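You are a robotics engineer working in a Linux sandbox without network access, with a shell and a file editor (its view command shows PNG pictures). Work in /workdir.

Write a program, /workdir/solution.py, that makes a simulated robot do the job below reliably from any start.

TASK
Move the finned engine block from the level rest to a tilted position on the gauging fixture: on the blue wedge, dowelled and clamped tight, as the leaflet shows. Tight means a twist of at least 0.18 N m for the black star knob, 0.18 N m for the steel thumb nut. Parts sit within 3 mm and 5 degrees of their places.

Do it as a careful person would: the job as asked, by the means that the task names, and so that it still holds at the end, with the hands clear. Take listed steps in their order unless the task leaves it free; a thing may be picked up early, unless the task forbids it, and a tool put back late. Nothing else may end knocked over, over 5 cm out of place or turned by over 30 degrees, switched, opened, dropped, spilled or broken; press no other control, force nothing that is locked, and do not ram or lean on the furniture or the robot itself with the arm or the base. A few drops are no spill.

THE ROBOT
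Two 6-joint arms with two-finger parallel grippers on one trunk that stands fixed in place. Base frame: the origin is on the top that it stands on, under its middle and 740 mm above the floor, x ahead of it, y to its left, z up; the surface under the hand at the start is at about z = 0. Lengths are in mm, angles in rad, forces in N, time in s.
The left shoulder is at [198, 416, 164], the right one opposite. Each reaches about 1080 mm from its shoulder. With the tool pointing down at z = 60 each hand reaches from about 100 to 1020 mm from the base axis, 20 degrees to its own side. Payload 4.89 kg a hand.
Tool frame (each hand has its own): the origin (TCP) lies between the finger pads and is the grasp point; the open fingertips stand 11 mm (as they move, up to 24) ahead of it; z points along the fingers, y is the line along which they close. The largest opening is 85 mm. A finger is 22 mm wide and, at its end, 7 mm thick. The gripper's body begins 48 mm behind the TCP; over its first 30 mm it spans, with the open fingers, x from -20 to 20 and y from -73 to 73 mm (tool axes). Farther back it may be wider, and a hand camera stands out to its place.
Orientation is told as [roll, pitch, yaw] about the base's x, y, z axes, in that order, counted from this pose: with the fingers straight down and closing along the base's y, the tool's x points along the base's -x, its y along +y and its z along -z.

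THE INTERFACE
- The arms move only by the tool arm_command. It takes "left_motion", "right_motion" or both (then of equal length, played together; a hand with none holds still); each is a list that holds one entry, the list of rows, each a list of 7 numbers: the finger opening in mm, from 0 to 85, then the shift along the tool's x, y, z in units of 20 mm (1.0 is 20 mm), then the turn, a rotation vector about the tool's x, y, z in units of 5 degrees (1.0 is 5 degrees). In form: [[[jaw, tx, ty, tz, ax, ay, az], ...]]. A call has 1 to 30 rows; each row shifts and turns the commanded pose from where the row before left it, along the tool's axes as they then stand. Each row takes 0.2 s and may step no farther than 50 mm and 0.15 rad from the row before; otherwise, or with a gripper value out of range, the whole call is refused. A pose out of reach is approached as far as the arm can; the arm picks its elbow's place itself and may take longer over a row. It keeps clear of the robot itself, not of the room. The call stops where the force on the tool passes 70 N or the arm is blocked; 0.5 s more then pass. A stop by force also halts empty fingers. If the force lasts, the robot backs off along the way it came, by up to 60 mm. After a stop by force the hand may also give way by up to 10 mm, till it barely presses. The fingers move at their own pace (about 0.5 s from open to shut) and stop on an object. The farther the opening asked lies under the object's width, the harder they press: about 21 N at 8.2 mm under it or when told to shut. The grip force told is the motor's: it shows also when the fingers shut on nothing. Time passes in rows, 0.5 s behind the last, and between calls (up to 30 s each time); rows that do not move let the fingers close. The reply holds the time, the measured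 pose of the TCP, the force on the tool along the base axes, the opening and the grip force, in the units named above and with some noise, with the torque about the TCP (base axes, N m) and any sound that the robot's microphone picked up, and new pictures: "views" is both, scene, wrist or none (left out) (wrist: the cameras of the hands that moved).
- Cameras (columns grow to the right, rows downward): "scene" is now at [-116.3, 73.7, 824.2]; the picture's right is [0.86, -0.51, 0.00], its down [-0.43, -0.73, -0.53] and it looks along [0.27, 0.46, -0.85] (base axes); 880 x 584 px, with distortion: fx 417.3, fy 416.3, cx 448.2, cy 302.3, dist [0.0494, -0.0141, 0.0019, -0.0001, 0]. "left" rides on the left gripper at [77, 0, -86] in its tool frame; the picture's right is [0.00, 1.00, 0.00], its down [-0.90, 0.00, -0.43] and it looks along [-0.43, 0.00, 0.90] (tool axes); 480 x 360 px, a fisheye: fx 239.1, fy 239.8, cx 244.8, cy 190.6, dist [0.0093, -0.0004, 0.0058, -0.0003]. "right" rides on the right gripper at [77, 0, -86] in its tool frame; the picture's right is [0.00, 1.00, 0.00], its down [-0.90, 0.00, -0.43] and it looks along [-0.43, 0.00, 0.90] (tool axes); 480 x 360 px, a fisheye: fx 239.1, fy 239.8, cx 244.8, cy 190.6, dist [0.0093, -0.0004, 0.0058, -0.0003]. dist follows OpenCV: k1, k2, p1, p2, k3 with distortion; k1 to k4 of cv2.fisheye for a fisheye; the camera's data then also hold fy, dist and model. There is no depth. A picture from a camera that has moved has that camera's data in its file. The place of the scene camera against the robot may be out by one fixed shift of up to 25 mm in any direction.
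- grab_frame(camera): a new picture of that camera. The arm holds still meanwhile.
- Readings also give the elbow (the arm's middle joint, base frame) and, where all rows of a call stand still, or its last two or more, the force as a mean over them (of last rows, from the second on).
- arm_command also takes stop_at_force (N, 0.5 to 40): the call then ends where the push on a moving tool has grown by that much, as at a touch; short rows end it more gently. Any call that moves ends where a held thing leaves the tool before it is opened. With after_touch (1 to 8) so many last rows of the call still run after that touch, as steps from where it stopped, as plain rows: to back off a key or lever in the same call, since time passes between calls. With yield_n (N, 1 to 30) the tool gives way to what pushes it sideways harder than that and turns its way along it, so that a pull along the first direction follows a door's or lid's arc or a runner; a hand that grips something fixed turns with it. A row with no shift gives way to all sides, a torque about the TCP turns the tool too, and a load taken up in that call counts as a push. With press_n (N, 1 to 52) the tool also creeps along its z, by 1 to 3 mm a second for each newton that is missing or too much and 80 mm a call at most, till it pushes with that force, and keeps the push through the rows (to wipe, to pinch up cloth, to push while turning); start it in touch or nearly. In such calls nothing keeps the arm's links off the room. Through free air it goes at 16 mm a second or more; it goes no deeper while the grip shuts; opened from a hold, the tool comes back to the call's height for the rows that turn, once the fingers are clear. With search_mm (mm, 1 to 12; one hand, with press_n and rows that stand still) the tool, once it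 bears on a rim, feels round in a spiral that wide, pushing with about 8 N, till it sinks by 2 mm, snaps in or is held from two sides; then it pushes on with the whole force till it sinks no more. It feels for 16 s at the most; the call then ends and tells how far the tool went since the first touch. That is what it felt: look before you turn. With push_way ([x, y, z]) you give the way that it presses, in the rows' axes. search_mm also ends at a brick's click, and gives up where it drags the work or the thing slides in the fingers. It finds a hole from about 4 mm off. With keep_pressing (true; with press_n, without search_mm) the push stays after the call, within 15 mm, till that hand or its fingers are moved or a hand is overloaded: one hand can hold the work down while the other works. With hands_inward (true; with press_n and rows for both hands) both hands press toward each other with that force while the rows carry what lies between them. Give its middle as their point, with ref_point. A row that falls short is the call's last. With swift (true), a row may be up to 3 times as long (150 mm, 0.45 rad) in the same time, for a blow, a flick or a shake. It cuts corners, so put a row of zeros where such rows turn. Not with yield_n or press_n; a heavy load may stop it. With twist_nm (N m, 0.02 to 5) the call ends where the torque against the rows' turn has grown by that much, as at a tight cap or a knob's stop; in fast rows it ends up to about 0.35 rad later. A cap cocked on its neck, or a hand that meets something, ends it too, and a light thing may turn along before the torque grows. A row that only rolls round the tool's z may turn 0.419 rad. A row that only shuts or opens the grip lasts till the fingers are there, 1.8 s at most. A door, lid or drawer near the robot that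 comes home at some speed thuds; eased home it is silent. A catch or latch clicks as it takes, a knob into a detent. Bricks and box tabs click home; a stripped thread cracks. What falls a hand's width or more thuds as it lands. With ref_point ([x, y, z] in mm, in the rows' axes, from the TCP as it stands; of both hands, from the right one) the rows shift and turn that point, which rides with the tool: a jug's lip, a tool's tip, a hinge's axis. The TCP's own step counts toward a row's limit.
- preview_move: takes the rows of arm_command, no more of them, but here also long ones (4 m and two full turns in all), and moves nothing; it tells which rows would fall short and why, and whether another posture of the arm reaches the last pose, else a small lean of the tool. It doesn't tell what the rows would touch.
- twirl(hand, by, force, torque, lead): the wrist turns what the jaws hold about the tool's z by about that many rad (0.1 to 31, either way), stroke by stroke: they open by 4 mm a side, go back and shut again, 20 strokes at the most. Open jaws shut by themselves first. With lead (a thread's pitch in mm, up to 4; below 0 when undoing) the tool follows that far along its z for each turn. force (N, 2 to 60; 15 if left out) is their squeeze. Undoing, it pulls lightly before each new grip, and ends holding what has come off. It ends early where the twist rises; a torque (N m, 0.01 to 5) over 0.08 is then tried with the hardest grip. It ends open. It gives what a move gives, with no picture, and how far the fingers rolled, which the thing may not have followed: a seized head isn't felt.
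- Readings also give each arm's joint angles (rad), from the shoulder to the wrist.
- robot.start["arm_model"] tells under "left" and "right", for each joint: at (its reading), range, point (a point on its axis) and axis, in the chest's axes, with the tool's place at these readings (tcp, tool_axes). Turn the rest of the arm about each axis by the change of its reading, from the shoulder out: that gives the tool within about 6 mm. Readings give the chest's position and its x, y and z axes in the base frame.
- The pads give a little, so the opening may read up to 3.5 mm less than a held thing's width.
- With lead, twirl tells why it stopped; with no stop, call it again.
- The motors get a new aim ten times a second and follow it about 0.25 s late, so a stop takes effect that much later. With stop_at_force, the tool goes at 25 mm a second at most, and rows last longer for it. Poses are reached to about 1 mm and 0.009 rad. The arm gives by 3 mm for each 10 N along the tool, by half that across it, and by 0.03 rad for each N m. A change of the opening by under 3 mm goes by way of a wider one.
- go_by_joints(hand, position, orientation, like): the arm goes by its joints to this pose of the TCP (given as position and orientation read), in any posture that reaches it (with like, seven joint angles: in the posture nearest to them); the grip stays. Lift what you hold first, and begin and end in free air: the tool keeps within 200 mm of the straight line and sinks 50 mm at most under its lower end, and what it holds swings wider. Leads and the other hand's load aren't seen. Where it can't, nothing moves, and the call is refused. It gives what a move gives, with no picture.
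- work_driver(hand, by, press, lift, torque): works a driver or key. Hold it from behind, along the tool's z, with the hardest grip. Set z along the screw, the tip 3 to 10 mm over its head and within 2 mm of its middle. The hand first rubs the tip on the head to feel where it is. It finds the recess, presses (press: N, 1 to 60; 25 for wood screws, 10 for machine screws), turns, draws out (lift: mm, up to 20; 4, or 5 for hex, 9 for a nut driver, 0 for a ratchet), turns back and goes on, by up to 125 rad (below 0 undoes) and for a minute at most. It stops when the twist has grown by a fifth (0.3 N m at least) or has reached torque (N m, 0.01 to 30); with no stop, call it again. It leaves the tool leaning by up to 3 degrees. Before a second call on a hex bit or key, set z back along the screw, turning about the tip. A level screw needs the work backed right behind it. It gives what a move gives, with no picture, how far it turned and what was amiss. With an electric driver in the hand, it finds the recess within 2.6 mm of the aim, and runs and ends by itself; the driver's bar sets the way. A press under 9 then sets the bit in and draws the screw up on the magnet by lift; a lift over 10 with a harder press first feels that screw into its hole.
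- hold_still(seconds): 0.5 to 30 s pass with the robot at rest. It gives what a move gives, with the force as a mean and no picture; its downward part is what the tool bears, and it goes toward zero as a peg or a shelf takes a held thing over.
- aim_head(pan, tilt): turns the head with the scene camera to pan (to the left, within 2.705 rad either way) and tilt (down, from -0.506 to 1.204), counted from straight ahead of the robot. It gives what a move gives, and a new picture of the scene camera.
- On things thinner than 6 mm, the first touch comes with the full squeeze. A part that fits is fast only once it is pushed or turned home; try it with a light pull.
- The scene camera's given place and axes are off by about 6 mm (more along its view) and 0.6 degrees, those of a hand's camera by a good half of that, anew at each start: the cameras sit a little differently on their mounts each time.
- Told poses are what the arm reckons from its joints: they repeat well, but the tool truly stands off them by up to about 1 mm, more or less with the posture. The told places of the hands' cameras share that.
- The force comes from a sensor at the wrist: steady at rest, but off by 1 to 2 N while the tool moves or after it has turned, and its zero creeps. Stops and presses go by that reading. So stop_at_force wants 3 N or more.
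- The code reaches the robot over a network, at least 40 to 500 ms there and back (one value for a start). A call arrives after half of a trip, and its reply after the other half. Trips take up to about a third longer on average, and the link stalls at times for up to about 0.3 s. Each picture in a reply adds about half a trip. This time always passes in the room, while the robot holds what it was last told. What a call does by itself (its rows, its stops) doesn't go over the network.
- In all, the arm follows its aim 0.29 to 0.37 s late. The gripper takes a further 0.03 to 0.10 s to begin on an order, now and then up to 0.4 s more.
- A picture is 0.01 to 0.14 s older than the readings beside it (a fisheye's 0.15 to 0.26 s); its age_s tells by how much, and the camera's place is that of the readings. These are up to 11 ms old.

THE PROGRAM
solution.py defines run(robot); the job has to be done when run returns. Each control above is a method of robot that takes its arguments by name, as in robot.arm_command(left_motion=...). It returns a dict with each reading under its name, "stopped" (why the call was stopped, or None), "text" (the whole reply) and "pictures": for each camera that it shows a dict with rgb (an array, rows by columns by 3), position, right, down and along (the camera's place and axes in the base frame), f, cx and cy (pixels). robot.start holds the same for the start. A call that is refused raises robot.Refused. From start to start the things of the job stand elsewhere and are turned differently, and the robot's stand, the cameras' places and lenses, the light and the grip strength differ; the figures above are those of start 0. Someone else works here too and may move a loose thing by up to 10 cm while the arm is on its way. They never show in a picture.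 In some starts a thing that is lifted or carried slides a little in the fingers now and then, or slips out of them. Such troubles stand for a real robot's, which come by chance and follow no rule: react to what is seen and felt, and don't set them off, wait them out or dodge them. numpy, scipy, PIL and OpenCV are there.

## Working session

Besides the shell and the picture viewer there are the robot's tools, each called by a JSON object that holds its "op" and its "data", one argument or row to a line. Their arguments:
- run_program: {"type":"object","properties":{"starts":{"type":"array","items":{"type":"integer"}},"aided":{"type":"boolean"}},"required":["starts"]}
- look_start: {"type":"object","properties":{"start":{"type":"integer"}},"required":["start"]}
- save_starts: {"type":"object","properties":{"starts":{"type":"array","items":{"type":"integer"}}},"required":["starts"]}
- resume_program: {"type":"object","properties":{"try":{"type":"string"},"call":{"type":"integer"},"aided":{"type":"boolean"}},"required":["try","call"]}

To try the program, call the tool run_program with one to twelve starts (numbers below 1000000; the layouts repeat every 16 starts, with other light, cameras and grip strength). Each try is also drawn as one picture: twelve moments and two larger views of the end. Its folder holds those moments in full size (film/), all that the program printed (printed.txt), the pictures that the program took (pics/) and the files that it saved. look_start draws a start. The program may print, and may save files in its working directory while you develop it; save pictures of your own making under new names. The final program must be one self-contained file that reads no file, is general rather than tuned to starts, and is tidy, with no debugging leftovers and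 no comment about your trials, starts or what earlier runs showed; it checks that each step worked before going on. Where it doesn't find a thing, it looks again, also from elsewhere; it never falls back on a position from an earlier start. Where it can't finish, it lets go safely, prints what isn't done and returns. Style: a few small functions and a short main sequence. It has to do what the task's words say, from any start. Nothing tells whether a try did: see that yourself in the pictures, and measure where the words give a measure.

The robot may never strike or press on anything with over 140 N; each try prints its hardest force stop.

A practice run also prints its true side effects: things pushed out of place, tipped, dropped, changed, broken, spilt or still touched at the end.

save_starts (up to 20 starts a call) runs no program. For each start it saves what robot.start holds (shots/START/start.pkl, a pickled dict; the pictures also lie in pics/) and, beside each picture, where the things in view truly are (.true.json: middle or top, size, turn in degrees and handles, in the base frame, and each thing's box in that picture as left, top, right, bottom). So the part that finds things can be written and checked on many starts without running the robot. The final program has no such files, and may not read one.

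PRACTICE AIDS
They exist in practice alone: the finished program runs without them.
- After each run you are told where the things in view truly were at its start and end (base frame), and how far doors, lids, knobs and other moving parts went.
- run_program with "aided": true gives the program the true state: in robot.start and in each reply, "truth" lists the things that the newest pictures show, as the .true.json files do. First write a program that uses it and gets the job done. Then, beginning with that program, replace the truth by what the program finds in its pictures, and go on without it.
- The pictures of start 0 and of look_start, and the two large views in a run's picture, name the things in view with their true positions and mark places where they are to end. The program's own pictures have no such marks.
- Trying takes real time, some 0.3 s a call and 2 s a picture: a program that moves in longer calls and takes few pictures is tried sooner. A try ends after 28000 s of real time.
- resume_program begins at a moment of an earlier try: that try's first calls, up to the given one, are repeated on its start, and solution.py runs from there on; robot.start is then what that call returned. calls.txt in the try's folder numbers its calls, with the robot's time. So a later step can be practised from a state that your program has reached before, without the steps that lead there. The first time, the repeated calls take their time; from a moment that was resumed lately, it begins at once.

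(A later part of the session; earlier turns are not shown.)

```bash
cd /workdir; ls; ls src exp runs; wc -l src/*.py exp/*.py; cat build.sh
```

```text
__pycache__
build.sh
crops.py
exp
geo.py
lib.py
mont.py
off.py
pics
runs
shots
solution.py
src
start0
summ.py
vis.py
exp:
bound.pkl
common.py
e1.py
e2.py
e3.py
e4.py
e5.py
e6.py
m1.pkl
m1.py
m2.py
m3.py
m4.py
meas1.py
meas2.py
meas3.py
offhand.py
selfcol.py
truth.py

runs:
002_start1
003_start15
004_start15
005_start15
006_start1
006_start10
007_start0
007_start6
008_start0
008_start6
009_start3
010_start2
011_start2
012_start2
013_start2
014_start2
015_start2
016_start6
017_start2
018_start2
019_start2
020_start2
021_start2
022_start2
023_start2
024_start2
025_start2
026_start2

src:
a_shapes.py
b_arm.py
c_fit.py
d_parts.py
  206 src/a_shapes.py
  211 src/b_arm.py
  115 src/c_fit.py
   72 src/d_parts.py
   71 exp/common.py
   11 exp/e1.py
   23 exp/e2.py
   10 exp/e3.py
   20 exp/e4.py
   18 exp/e5.py
   16 exp/e6.py
   18 exp/m1.py
   15 exp/m2.py
    9 exp/m3.py
   27 exp/m4.py
   12 exp/meas1.py
   24 exp/meas2.py
   25 exp/meas3.py
   10 exp/offhand.py
   41 exp/selfcol.py
    9 exp/truth.py
  963 total
#!/bin/bash
# usage: build.sh file...  (concatenates into solution.py)
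cd /workdir; cat "$@" > solution.py; python3 -m py_compile solution.py
```

```bash
cd /workdir; cat src/a_shapes.py
```

```text
"""Set the finned engine block up on the blue wedge of the gauging fixture.

Lengths are in mm and angles in degrees, but for joint angles (rad). Poses are 4 x 4 matrices.
"""
from dataclasses import dataclass, field

import cv2
import numpy as np
from numpy.linalg import inv, norm
from scipy.spatial.transform import Rotation

# ---------------------------------------------------------------- poses

EYE = np.eye(4)
DOWN = np.diag([-1.0, 1.0, -1.0, 1.0])
UP = np.array([0.0, 0.0, 1.0])


class Trouble(Exception):
    """A step did not work."""


def frame(x=0, y=0, z=0, rx=0, ry=0, rz=0):
    """The pose with this shift and this rotation vector."""
    pose = np.eye(4)
    pose[:3, :3] = Rotation.from_rotvec([rx, ry, rz], degrees=True).as_matrix()
    pose[:3, 3] = x, y, z
    return pose


def numbers(pose):
    """The shift and rotation vector of a pose."""
    return np.r_[pose[:3, 3], Rotation.from_matrix(pose[:3, :3]).as_rotvec(degrees=True)]


def put(pose, points):
    return points @ pose[..., :3, :3].swapaxes(-1, -2) + pose[..., None, :3, 3]


def unit(vectors):
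    return vectors / (norm(vectors, axis=-1, keepdims=True) + 1e-12)


def angle(a, b):
    return np.degrees(np.arccos(np.clip(unit(a) @ unit(b), -1, 1)))


def line(start, end, mm=20, degrees=6):
    """Evenly spaced poses from just after start up to end."""
    step = numbers(inv(start) @ end)
    count = int(max(norm(step[:3]) / mm, norm(step[3:]) / degrees)) + 1
    return np.array([start @ frame(*step * k / count) for k in range(1, count + 1)])


# ---------------------------------------------------------------- shapes

def ring(radius, z, x=0, y=0, corners=20):
    turn = np.linspace(0, 2 * np.pi, corners, endpoint=False)
    radius = radius * 2 / (1 + np.cos(np.pi / corners))
    return np.c_[x + radius * np.cos(turn), y + radius * np.sin(turn), np.full(corners, z)]


def oblong(x0, x1, half, z, y=0):
    return np.array([[x0, y - half, z], [x1, y - half, z], [x1, y + half, z], [x0, y + half, z]], float)


class Shape:
    """Convex solids, and points on the edges that a camera sees of them."""

    def __init__(self):
        self.solids, self.corners = [], []
        self.edges = np.zeros((0, 13))

    def edge(self, a, b, normal, other, sharp):
        """Each row: a point, its tangent, the two faces' normals, and whether it shows off the outline."""
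        count = max(1, round(norm(b - a) / 3))
        points = a + (b - a) * (np.arange(count)[:, None] + 0.5) / count
        rest = np.tile(np.r_[unit(b - a), normal, other, sharp], (count, 1))
        self.edges = np.vstack([self.edges, np.c_[points, rest]])

    def mark(self, outline, at=EYE, facing=1):
        """A hole's rim or a label's border on a face that looks along z."""
        outline, normal = put(at, outline), facing * at[:3, 2]
        for a, b in zip(outline, np.roll(outline, -1, 0)):
            self.edge(a, b, normal, normal, True)

    def solid(self, low, high, at=EYE, rims="ss", sides=True):
        """The solid between two anticlockwise outlines; each rim is sharp (s), rounded (r) or unseen (-)."""
        low, high = put(at, low), put(at, high)
        walls = unit(np.cross(np.roll(low, -1, 0) - low, high - low))
        lids = [sign * unit(np.cross(o[1] - o[0], o[2] - o[1])) for sign, o in ((-1, low), (1, high))]
        normals = np.vstack([walls, *lids])
        self.solids.append(np.c_[normals, -(normals * np.vstack([low, low[0], high[0]])).sum(1)])
        self.corners.append(np.vstack([low, high]))
        for i, wall in enumerate(walls):
            for outline, lid, rim in zip((low, high), lids, rims):
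                if rim != "-":
                    self.edge(outline[i], outline[(i + 1) % len(low)], wall, lid, rim == "s")
            if sides:
                self.edge(low[i], high[i], wall, walls[i - 1], wall @ walls[i - 1] < 0.7)

    def box(self, x0, x1, half, z0, z1, **how):
        self.solid(oblong(x0, x1, half, z0), oblong(x0, x1, half, z1), **how)

    def drum(self, radius, z0, z1, x=0, y=0, **how):
        self.solid(ring(radius, z0, x, y), ring(radius, z1, x, y), **how)

    def pin(self, radius, z0, z1, tip_radius, z2, x=0, at=EYE):
        self.drum(radius, z0, z1, x, at=at, rims="sr")
        self.solid(ring(radius, z1, x), ring(tip_radius, z2, x), at, rims="-s")

    def distance(self, points, within=40):
        """How far points are from the solids at least, told only up to `within`."""
        result = np.full(len(points), float(within))
        for planes, corners in zip(self.solids, self.corners):
            outside = norm(points - np.clip(points, corners.min(0), corners.max(0)), axis=1)
            near = outside < result
            gap = (points[near] @ planes[:, :3].T + planes[:, 3]).max(1)
            result[near] = np.minimum(result[near], np.maximum(gap, outside[near]))
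        return result


PLATE_TOP, STUD_X, STUD_TOP = 16, 160, 37
FACE = frame(70, 0, 44, ry=20)
DOWEL_X, LONG_STUD, BLOCK_TOP = 39, 99.5, 78


def fixture_shape():
    """The origin is on the table under the TILT pin; x runs toward the stud."""
    shape = Shape()
    shape.box(-180, 220, 60, 0, PLATE_TOP - 1.5, rims="-r")
    shape.box(-178.5, 218.5, 58.5, 0, PLATE_TOP, rims="--", sides=False)
    shape.box(-155, -55, 28, PLATE_TOP, 24)
    shape.pin(6, PLATE_TOP, 29.5, 3, 36)
    shape.pin(4, PLATE_TOP, STUD_TOP - 1, 3, STUD_TOP, STUD_X)
    for x in (-66, -144):
        shape.pin(6, 24, 31.5, 3, 38, x)
    for x in (-166, 206):
        for y in (-46, 46):
            shape.mark(ring(8, PLATE_TOP + 1, x, y))
            shape.drum(6, PLATE_TOP, PLATE_TOP + 6, x, y, rims="--", sides=False)
    shape.mark(oblong(44.3, 95, 6.3, PLATE_TOP, -45.8))
    shape.mark(oblong(-127.7, -80.7, 6.3, PLATE_TOP, -45.8))
    return shape


def wedge_shape(face=FACE):
    """The origin is at the foot of the large hole; x runs toward the small one."""
    shape = Shape()
    shape.box(-12.5, 176, 28, 0, 8)
    shape.box(-54, 54, 28, -14, 0, at=face, rims="rs")
    shape.solid(oblong(16, 107, 28, 8), put(face, oblong(-53, 53, 28, -14)), rims="--", sides=False)
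    shape.pin(4, 0, LONG_STUD - 1, 3, LONG_STUD, at=face)
    shape.mark(ring(6.4, 8))
    shape.mark(ring(4.5, 8, STUD_X))
    for x in (-DOWEL_X, DOWEL_X):
        shape.mark(ring(6.3, 0, x), face)
    return shape


def block_shape():
    shape = Shape()
    quarter = np.radians(np.linspace(0, 90, 5))
    corner = np.c_[17.2 + 10.6 * np.cos(quarter), 17.2 + 10.6 * np.sin(quarter), 0 * quarter]
    fin = np.vstack([put(frame(rz=turn), corner) for turn in range(0, 360, 90)])
    shape.box(-50, 50, 28, 0, 10)
    shape.box(-27.5, 27.5, 24.5, 10, 36)
    shape.solid(fin + 39 * UP, fin + BLOCK_TOP * UP, rims="-s")
    shape.mark(ring(19.4, BLOCK_TOP))
    shape.mark(ring(19.4, 0), facing=-1)
    for side in (-1, 1):
        shape.mark(ring(6.4, 10, side * DOWEL_X))
        shape.mark(ring(6.4, 0, side * DOWEL_X), facing=-1)
        shape.mark(ring(7.6, 27), frame(z=23.5, rx=90 * side))
        for y in (-20.6, 20.6):
            shape.mark(ring(2.4, BLOCK_TOP, side * 20.6, y, 10))
    return shape


def collar_shape(boss, radius, height, hole):
    """A bored round on a boss, as the thumb nut and the clamp disc are."""
    shape = Shape()
    shape.drum(boss, 0, 5, rims="s-")
    shape.drum(radius, 5, height)
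    shape.mark(ring(hole, height))
    shape.mark(ring(hole, 0), facing=-1)
    return shape


def knob_shape():
    shape = Shape()
    star = ring(1, 0, corners=24) * (18 + 1.5 * np.cos(np.arange(24) * np.pi / 2))[:, None]
    shape.drum(11, 0, 14, rims="s-")
    shape.solid(star + 14 * UP, star + 26.5 * UP)
    shape.mark(ring(4.5, 0), facing=-1)
    return shape


def dowel_shape():
    shape = Shape()
    shape.drum(6, 4, 32, rims="rr")
    shape.solid(ring(6, 32), ring(4, 36), rims="-s")
    shape.solid(ring(4, 0), ring(6, 4), rims="s-")
    return shape
```

```bash
cd /workdir; cat src/b_arm.py
```

```text
# ---------------------------------------------------------------- the arm's geometry

SHOULDER = np.array([60.0, 420.0, 164.0])
UPPER_ARM, FOREARM, WRIST_SIDE, WRIST_AHEAD, WRIST_TO_TCP = 425.0, 392.2, 133.8, 100.0, 242.1
JOINT_LOW = np.array([-2.6, -0.85, 0.38, 0.0, 0.35, -2.95])
JOINT_HIGH = np.array([2.0, 1.5, 2.74, 4.0, 2.8, 2.95])
FOLDED = np.array([-0.55, 1.3, 0.75, np.pi / 2])
MIRROR = np.diag([1.0, -1.0, 1.0, 1.0])
HEAD_POLE = (np.array([[-60.0, 0, 0]]), np.array([[-60.0, 0, 900]]), 52)
HAND_HULL = np.array([[0, y, -7, 28] for y in (-42, 0, 42)] + [[0, y, -50, 24] for y in (-66, -22, 22, 66)]
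                     + [[74, 0, -107, 36], [37, 0, -107, 36], [-35, 0, -97, 30], [0, 0, -91, 65], [0, 0, -142, 65]], float)


def dot(a, b):
    return (a * b).sum(-1, keepdims=True)


def arm_plane(swing):
    """The level unit vectors along the arm and toward the side that its links are set off to."""
    ahead = np.concatenate([np.cos(swing), -np.sin(swing), 0 * swing], -1)
    return ahead, np.cross(ahead, UP)


def joints_for(tcp):
    """The left arm's six joint angles for an array of poses; nan where out of reach."""
    x, z = tcp[..., :3, 0], tcp[..., :3, 2]
    wrist = tcp[..., :3, 3] - WRIST_TO_TCP * z - SHOULDER
    with np.errstate(invalid="ignore"):
        offset = np.arcsin(WRIST_SIDE / norm(wrist[..., :2], axis=-1, keepdims=True))
        swing = -np.arctan2(wrist[..., 1:2], wrist[..., :1]) - offset
        ahead, side = arm_plane(swing)
        pitch = np.arctan2(-dot(z, ahead), -z[..., 2:])
        link = np.cos(pitch) * ahead - np.sin(pitch) * UP
        out, high = dot(wrist - WRIST_AHEAD * link, ahead), dot(wrist - WRIST_AHEAD * link, UP)
        elbow = np.arccos((out ** 2 + high ** 2 - UPPER_ARM ** 2 - FOREARM ** 2) / (2 * UPPER_ARM * FOREARM))
        lift = np.arctan2(out, high) - np.arctan2(FOREARM * np.sin(elbow), UPPER_ARM + FOREARM * np.cos(elbow))
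        roll = np.arctan2(dot(np.cross(link, x), z), -dot(link, x))
        return np.concatenate([swing, lift, elbow, lift + elbow - pitch, np.arccos(dot(z, side)), roll], -1)


def skeleton(joints):
    """The TCP poses for an array of joint angles, with the sideways axis, the elbow and the first wrist joint."""
    swing, lift, bend, tip, tilt, roll = np.split(joints, 6, -1)
    ahead, side = arm_plane(swing)
    elbow = SHOULDER + UPPER_ARM * (np.sin(lift) * ahead + np.cos(lift) * UP)
    wrist = elbow + FOREARM * (np.sin(lift + bend) * ahead + np.cos(lift + bend) * UP)
    link = np.cos(lift + bend - tip) * ahead - np.sin(lift + bend - tip) * UP
    z = np.sin(tilt) * np.cross(link, side) + np.cos(tilt) * side
    x = np.sin(roll) * np.cross(z, link) - np.cos(roll) * link
    tcp = np.tile(EYE, (len(joints), 1, 1))
    place = wrist + WRIST_SIDE * side + WRIST_AHEAD * link + WRIST_TO_TCP * z
    tcp[:, :3] = np.stack([x, np.cross(z, x), z, place], -1)
    return tcp, side, elbow, wrist


def fingertip(opening):
    """How far the fingertips stand ahead of the TCP."""
    return np.sqrt(57.15 ** 2 - (opening / 2 - 4.9) ** 2) - 32.5


def hand_balls(opening):
    """Balls (x, y, z, radius) that fill the gripper and its camera."""
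    tip, half = fingertip(opening), opening / 2
    finger = [[x, half + 3.5, tip - back, 3.6] for x in (-7.8, 0, 7.8) for back in (3.3, 10, 17, 24, 31)]
    finger += [[x, half + 8, tip - back, 5] for x in (-5, 5) for back in (10, 19, 28)]
    for x in (-9, 9):
        finger += [[x, half + 10, tip - 44, 11], [x, half + 22, tip - 45, 9], [x, half + 23, tip - 57, 12],
                   [x, half / 2 + 41, tip / 2 - 60, 12], [x, half / 3 + 51, -65, 9], [0, 30, -75, 22]]
    body = [[0, 0, -68, 20], [0, 0, -105, 40], [0, 0, -140, 42], [0, 0, -190, 45], [0, 0, -242, 58],
            [80, 0, -96, 24], [50, 0, -112, 18], [-38, 0, -96, 15]]
    box = [[-48, y, z, 6] for y in (-11, 0, 11) for z in (-84, -93, -102, -111)]
    return np.vstack([finger, np.array(finger) * [1, -1, 1, 1], body, box])


def carried(tcp, balls):
    """Balls given in the tool's frame, at each of an array of poses."""
    return np.dstack([put(tcp, balls[:, :3]), np.tile(balls[:, 3], (len(tcp), 1))])


def strung(start, end, radius, count):
    """Balls along a link, at each of an array of poses."""
    centres = np.linspace(start, end, count, axis=1)
    return np.dstack([centres, np.full(centres.shape[:2], radius)])


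def links(joints):
    """The arm's links as (start, end, radius), from its foot to its hand, for an array of joint angles."""
    tcp, side, elbow, wrist = skeleton(joints)
    shoulder, hand = SHOULDER + 0 * side, put(tcp, np.array([[0, 0, -WRIST_TO_TCP], [20, 0, -50]]))
    return [(shoulder * [1, 1, 0], shoulder + 17 * UP, 75), (shoulder, shoulder + 158 * side, 60),
            (shoulder + 138 * side, elbow + 138 * side, 52), (elbow, wrist, 50),
            (wrist, wrist + WRIST_SIDE * side, 58), (hand[:, 0], hand[:, 1], 85)]


def link_gap(balls, obstacles):
    """The least distance of the balls from the links, at each pose."""
    gaps = []
    for start, end, radius in obstacles:
        along, away = (end - start)[:, None], balls[..., :3] - start[:, None]
        nearest = along * np.clip(dot(away, along) / dot(along, along), 0, 1)
        gaps.append((norm(away - nearest, axis=-1) - balls[..., 3] - radius).min(1))
    return np.min(gaps, 0)


def room_gap(balls, things):
    """The least distance of the balls from the things, at each pose."""
    centres, radii = balls[..., :3].reshape(-1, 3), balls[..., 3].ravel()
    gaps = np.full(len(radii), 25.0)
    for shape, pose in things:
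        gaps = np.minimum(gaps, shape.distance(put(inv(pose), centres), 90) - radii)
    return gaps.reshape(balls.shape[:2]).min(1)


def joint_path(stations):
    """Poses, half a row apart, along straight lines in joint space through the stations."""
    path = []
    for start, end in zip(stations, stations[1:]):
        coarse = skeleton(np.linspace(start, end, 9))[0]
        steps = np.array([numbers(inv(a) @ b) for a, b in zip(coarse, coarse[1:])])
        count = int(8 * max(norm(steps[:, :3], axis=1).max() / 35, norm(steps[:, 3:], axis=1).max() / 7.5)) + 1
        path.append(skeleton(np.linspace(start, end, 2 * count + 1)[1:])[0])
    return np.concatenate(path)


def detours(start, goal):
    """Lists of joint angles to go by way of, from the most direct to the most roundabout."""
    yield []
    raised = [[frame(z=max(0, height - end[2, 3])) @ end for end in (start, goal)] for height in (80, 130, 180, 240, 320)]
    for ends in raised:
        outward = [frame(*90 * unit((end[:3, 3] - SHOULDER) * [1, 1, 0])) @ end for end in ends]
        high, far = joints_for(np.array(ends)), joints_for(np.array(outward))
        yield from (high, far, [high[0], *far, high[1]])
    for high in joints_for(np.array(raised)):
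        yield [high[0], *(np.r_[end[0], FOLDED, end[5]] for end in high), high[1]]


# ---------------------------------------------------------------- moving

class Hand:
    """One of the robot's arms, with its latest readings. The right one is reckoned as the left one's mirror image."""

    def __init__(self, robot, side):
        self.robot, self.side, self.jaw, self.other = robot, side, 85.0, None
        self.flip = EYE if side == "left" else MIRROR
        self.read(robot.start)

    def read(self, reply):
        self.reply, self.stopped = reply, reply.get("stopped")
        self.tcp = frame(*reply[self.side + "_position"])
        self.tcp[:3, :3] = Rotation.from_euler("xyz", reply[self.side + "_orientation"]).as_matrix() @ DOWN[:3, :3]
        self.opening = reply[self.side + "_opening"]

    def joints(self):
        return np.delete(self.reply[self.side + "_joint angles"], 2)

    def mirrored(self, poses):
        return self.flip @ poses @ self.flip

    def leeway(self, poses, opening, things, load=None):
        """The room to spare at each of an array of poses; negative where a pose can't be taken."""
        joints = joints_for(self.mirrored(poses))
        good = ((joints > JOINT_LOW) & (joints < JOINT_HIGH)).all(1)
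        result = np.full(len(poses), -99.0)
        if not good.any():
            return result
        own, tcp, flip = links(joints[good]), poses[good], np.diag(self.flip)
        hand, hull = carried(tcp, hand_balls(opening)), carried(tcp, HAND_HULL)
        if load is not None:
            hand, hull = (np.hstack([balls, carried(tcp, load)]) for balls in (hand, hull))
        arm = np.hstack([strung(*link, count) for link, count in zip(own[1:5], (4, 8, 7, 3))]) * flip
        other = [(a * [1, -1, 1], b * [1, -1, 1], radius) for a, b, radius in links(self.other.joints()[None])]
        result[good] = np.min([link_gap(np.hstack([hull * flip, strung(*own[4][:2], 66, 3)[:, :2]]), own[:3]) - 10,
                               link_gap(np.hstack([hull, arm]) * flip, [*other, HEAD_POLE]) - 10,
                               room_gap(hand, things), room_gap(arm, things) - 4,
                               np.where((hand[..., 2] - hand[..., 3]).min(1) > 1.5, 25, -1)], 0)
        return result

    def route(self, start, goal, opening, things, load=None):
        """A free way between two poses; None if there is none."""
        needed = min(15, self.leeway(np.array([start, goal]), opening, things, load).min() - 2)
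        ends = self.mirrored(np.array([start, goal]))
        for detour in detours(*ends):
            stations = np.array([joints_for(ends[0]), *detour, joints_for(ends[1])])
            if np.isfinite(stations).all():
                path = self.mirrored(joint_path(stations))
                if self.leeway(path, opening, things, load).min() > needed:
                    return path[1::2]
        return None

    def play(self, poses, jaws=None, start=None, **options):
        """Go through the poses, one row each; tells whether nothing stopped the hand."""
        steps = [numbers(inv(a) @ b) for a, b in zip([self.tcp if start is None else start, *poses], poses)]
        rows = [[float(jaw), *(step[:3] / 20).tolist(), *(step[3:] / 5).tolist()]
                for jaw, step in zip(jaws or [self.jaw] * len(steps), steps)]
        for first in range(0, len(rows), 30):
            self.read(self.robot.arm_command(**{self.side + "_motion": [rows[first:first + 30]]}, **options))
            if self.stopped:
                return False
        return True

    def slide(self, goal, mm=20, degrees=6, **options):
        return self.play(line(self.tcp, goal, mm, degrees), **options)

    def set_jaw(self, opening):
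        self.jaw = float(np.clip(opening, 0, 85))
        self.play([self.tcp])

    def snap(self):
        return self.robot.grab_frame(camera=self.side)["pictures"][self.side]
```

```bash
cd /workdir; cat src/c_fit.py src/d_parts.py
```

```text
# ---------------------------------------------------------------- measuring in pictures

class View:
    """A picture of the hand camera; `mount` is the camera's true place against its told one."""

    mount = EYE

    def __init__(self, picture, tcp, opening):
        self.picture, self.tcp = picture, tcp
        self.told = frame(*picture["position"])
        self.told[:3, :3] = Rotation.from_matrix(np.transpose([picture[k] for k in ("right", "down", "along")])).as_matrix()
        self.image = np.log(cv2.GaussianBlur(picture["rgb"].astype(np.float32), (0, 0), 0.6) + 25)
        self.free = np.zeros(self.image.shape[:2], np.uint8)
        cv2.circle(self.free, (round(picture["cx"]), round(picture["cy"])), 262, 1, -1)
        for piece in finger_pieces(opening):
            cv2.fillConvexPoly(self.free, cv2.convexHull(self.project(put(tcp, piece)).round().astype(np.int32)), 0)
        self.free = cv2.erode(self.free, np.ones((5, 5), np.uint8), borderValue=0)

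    def camera(self):
        return self.told @ self.mount

    def project(self, points, nudge=EYE):
        x, y, z = put(inv(self.camera() @ nudge).astype(points.dtype), points).T
        radius, lens = np.hypot(x, y) + 1e-6, self.picture
        slant = np.minimum(np.arctan2(radius, z), 1.5)
        scale = slant * np.polyval(np.float32([*lens["dist"][::-1], 1]), slant ** 2) / radius
        return np.c_[lens["f"] * scale * x + lens["cx"], lens["fy"] * scale * y + lens["cy"]]

    def shows(self, pixels):
        column, row = np.clip(pixels.round().astype(int), 0, np.array(self.free.shape[::-1]) - 1).T
        return self.free[row, column] > 0


def finger_pieces(opening):
    """Clouds of points whose hulls cover the fingers and the palm in the hand camera's picture."""
    tip, half = fingertip(opening), opening / 2
    pad = [(11, half, tip), (11, half + 8, tip), (11, half, tip - 38), (8, half + 15, tip - 22), (8, half + 15, tip - 38)]
    knuckle = [(20, half + 1, tip - 37), (20, half + 30, tip - 41), (20, 5, -62), (20, 22, -62)]
    link = [(14, half + 12, tip - 41), (14, half + 34, tip - 43), (14, half / 2 + 58, -58), (14, half / 2 + 50, -75), (14, 22, -70)]
    palm = [(22, -40, -55), (22, 40, -55), (22, 40, -90), (22, -40, -90)]
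    return [np.vstack([np.array(piece) * [1, side, 1], np.array(piece) * [-1, side, 1]])
            for piece in (pad, knuckle, link, palm) for side in (-1, 1)]


def hidden(points, eye, things):
    """Which points lie behind one of the things, seen from the eye."""
    result = np.zeros(len(points), bool)
    for shape, pose in things:
        local = put(inv(pose), np.vstack([points, eye]))
        for planes in shape.solids:
            side = local @ planes[:, :3].T + planes[:, 3] + 0.3
            near, far = side[:-1], side[-1]
            crossing = near / (near - far + 1e-9)
            enters = np.where(near > 0, np.where(far > 0, 2, crossing), 0).max(1)
            leaves = np.where((near <= 0) & (far > 0), crossing, 1).min(1)
            result |= enters < leaves
    return result


def match_edges(view, shape, pose, others, reach):
    """The shape's edge points in view, the picture's edges next to them, their normals and their strengths."""
    eye = view.camera()[:3, 3]
    rays = put(inv(pose), eye[None]) - shape.edges[:, :3]
    one, two = (dot(rays, shape.edges[:, k:k + 3])[:, 0] > 0 for k in (6, 9))
    edges = shape.edges[np.where(shape.edges[:, 12] > 0, one | two, one != two)]
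    edges = edges[view.shows(view.project(put(pose, edges[:, :3])))]
    edges = edges[~hidden(put(pose, edges[:, :3]), eye, [(shape, pose), *others])]
    if not len(edges):
        return np.zeros((0, 3)), np.zeros((0, 2)), np.zeros((0, 2)), np.zeros(0)
    pixels = view.project(put(pose, edges[:, :3]))
    tangents = unit(view.project(put(pose, edges[:, :3] + 0.05 * edges[:, 3:6])) - pixels)
    normals = tangents[:, ::-1] * [1, -1]
    offsets = np.arange(-reach - 1, reach + 1.01, 0.5)
    across = pixels[:, None] + offsets[:, None] * normals[:, None]
    profile = sum(cv2.remap(view.image, np.float32(across + k * tangents[:, None]), None, cv2.INTER_CUBIC) for k in (-1, 0, 1))
    slope = norm(profile[:, 2:] - profile[:, :-2], axis=2) / 3
    before, middle, after = slope[:, :-2], slope[:, 1:-1], slope[:, 2:]
    peaks = middle * (middle >= before) * (middle >= after)
    best = np.arange(len(edges)), (np.sqrt(peaks) * np.exp(-0.5 * (offsets[2:-2] / reach) ** 2)).argmax(1)
    bend = np.minimum(before[best] - 2 * middle[best] + after[best], -1e-6)
    shift = offsets[2:-2][best[1]] + np.clip(0.25 * (before[best] - after[best]) / bend, -0.5, 0.5)
    return edges[:, :3], pixels + shift[:, None] * normals, normals, np.clip(peaks[best] / 0.08 - 0.25, 0, 1)


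def fit(shape, pose, views, spread, pivot=None, others=(), reaches=(6, 4, 3, 2, 1.5), calibrate=False):
    """Fit a shape's edges to the pictures; returns the pose and the share of its edges that were found there.

    `spread` tells how far the pose may be out along and about the axes of `pivot`.
    """
    pivot = frame(*pose[:3, 3]) if pivot is None else pivot
    scale = np.r_[spread, (6, 6, 6, 0.5, 0.5, 0.5) if calibrate else ()]
    guess = np.zeros(len(scale))

    def placed(guess):
        return pivot @ frame(*(guess * scale)[:6]) @ inv(pivot) @ pose, frame(*(guess * scale)[6:])

    def misses(guess):
        moved, nudge = placed(guess)
        return np.concatenate([dot(view.project(put(moved, points), nudge) - found, normals)[:, 0]
                               for view, (points, found, normals, _) in zip(views, matches)])

    for reach in reaches:
        matches = [match_edges(view, shape, placed(guess)[0], others, reach) for view in views]
        strength, miss = np.concatenate([match[3] for match in matches]), misses(guess)
        slopes = np.transpose([(misses(guess + 1e-3 * one) - miss) / 1e-3 for one in np.eye(len(guess))])
        step = 0 * guess
        for tolerance in np.geomspace(reach, reach / 4, 8):
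            weight = strength / (1 + ((miss + slopes @ step) / tolerance) ** 2) ** 2
            step = -np.linalg.solve(slopes.T * weight @ slopes + np.eye(len(guess)), slopes.T * weight @ miss + guess)
        guess = guess + step
        if calibrate:
            View.mount, guess[6:] = View.mount @ placed(guess)[1], 0
    return placed(guess)[0], float((strength * (abs(misses(guess)) < 0.8)).sum() / max(len(strength), 12))


# ---------------------------------------------------------------- the parts and their grips

SPREAD, BACK_OFF = 16, 50
ROUND = [frame(rz=turn) for turn in range(0, 360, 15)]
HALF_TURN = [EYE, frame(rz=180)]


@dataclass(eq=False)
class Kind:
    """A sort of part: `width` lies between the fingers, `sink` is how deep it slides onto its seat.

    `turns` leave it looking the same, `rests` are the ways it lies on a level surface (upright first),
    and `grips` are (cost, tool pose in the part's frame).
    """
    name: str
    shape: Shape
    width: float = 0
    sink: float = 0
    turns: list = field(default_factory=lambda: [EYE])
    rests: list = field(default_factory=lambda: [EYE])
    grips: list = field(default_factory=list)

    def grip_at(self, point, depth, leans, cost=0):
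        """Add grips that close along the y of `point`, lean about it and reach `depth` past it."""
        self.grips += [(cost + (abs(lean) / 18) ** 2 + (lean < 0), point @ frame(ry=lean) @ DOWN @ frame(z=depth - fingertip(self.width)))
                       for lean in leans]
        return self


@dataclass(eq=False)
class Part:
    kind: Kind
    pose: np.ndarray
    fitted: bool = False


def lying(radius, middle, tilt=90):
    return frame(z=radius, ry=tilt) @ frame(z=-middle)


def collar(name, boss, radius, height, hole, sink):
    kind = Kind(name, collar_shape(boss, radius, height, hole), 2 * radius, sink, ROUND,
                [EYE, frame(z=height, ry=180), lying(radius, height / 2)])
    return kind


LEANS = (0, 10, -10, 20, -20, 30, -30, 40, -40, 50, -50)
FIXTURE = Kind("fixture", fixture_shape())
WEDGE = Kind("blue wedge", wedge_shape(), 8, 21)
for turn in (90, -90):
    WEDGE.grip_at(FACE @ frame(z=72, rz=turn), 18, (20, -20, 30, -30))
NUT = collar("thumb nut", 9, 15, 18, 4.5, 13).grip_at(frame(z=11), 5, LEANS)
DISC = collar("clamp disc", 18.5, 25, 15, 4.8, 26.5)
for lean in LEANS:
    DISC.grip_at(frame(z=6.5 + 11 * np.sin(np.radians(abs(lean)))), 0, [lean])
KNOB = Kind("star knob", knob_shape(), 36, 11.5, ROUND, [EYE, frame(z=26.5, ry=180), lying(17, 20, 70)])
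KNOB.grip_at(frame(z=20), 7, LEANS)
DOWEL = Kind("dowel", dowel_shape(), 12, 16, ROUND + [frame(z=36, rx=180) @ turn for turn in ROUND], [EYE, lying(6, 18)])
DOWEL.grip_at(frame(z=28), 5, LEANS).grip_at(frame(z=28), 3, (65, -65))
BLOCK = Kind("engine block", block_shape(), 55.6, LONG_STUD, HALF_TURN,
             [EYE, frame(z=28, rx=90) @ frame(z=-39), frame(z=BLOCK_TOP, rx=180)])
BLOCK.grip_at(frame(z=58), 14, LEANS).grip_at(frame(z=58, rz=90), 14, LEANS)


def roomiest(hand, kind, pose, grip, things, lift):
    """Of the tool poses that hold the part with this grip, the one with the most room, and its score."""
    poses, wide = pose @ np.array(kind.turns) @ grip, kind.width + SPREAD
    room = np.array([hand.leeway(poses, kind.width, things), hand.leeway(poses, wide, things),
                     hand.leeway(poses @ frame(z=-BACK_OFF), wide, things), hand.leeway(frame(*lift) @ poses, kind.width, things)])
    roll = np.nan_to_num(joints_for(poses)[:, 5])
    scores = np.where(room.min(0) > 1, np.minimum(room, 12).mean(0) - 0.3 * abs(roll), -np.inf)
    return poses[scores.argmax()], scores.max()
```

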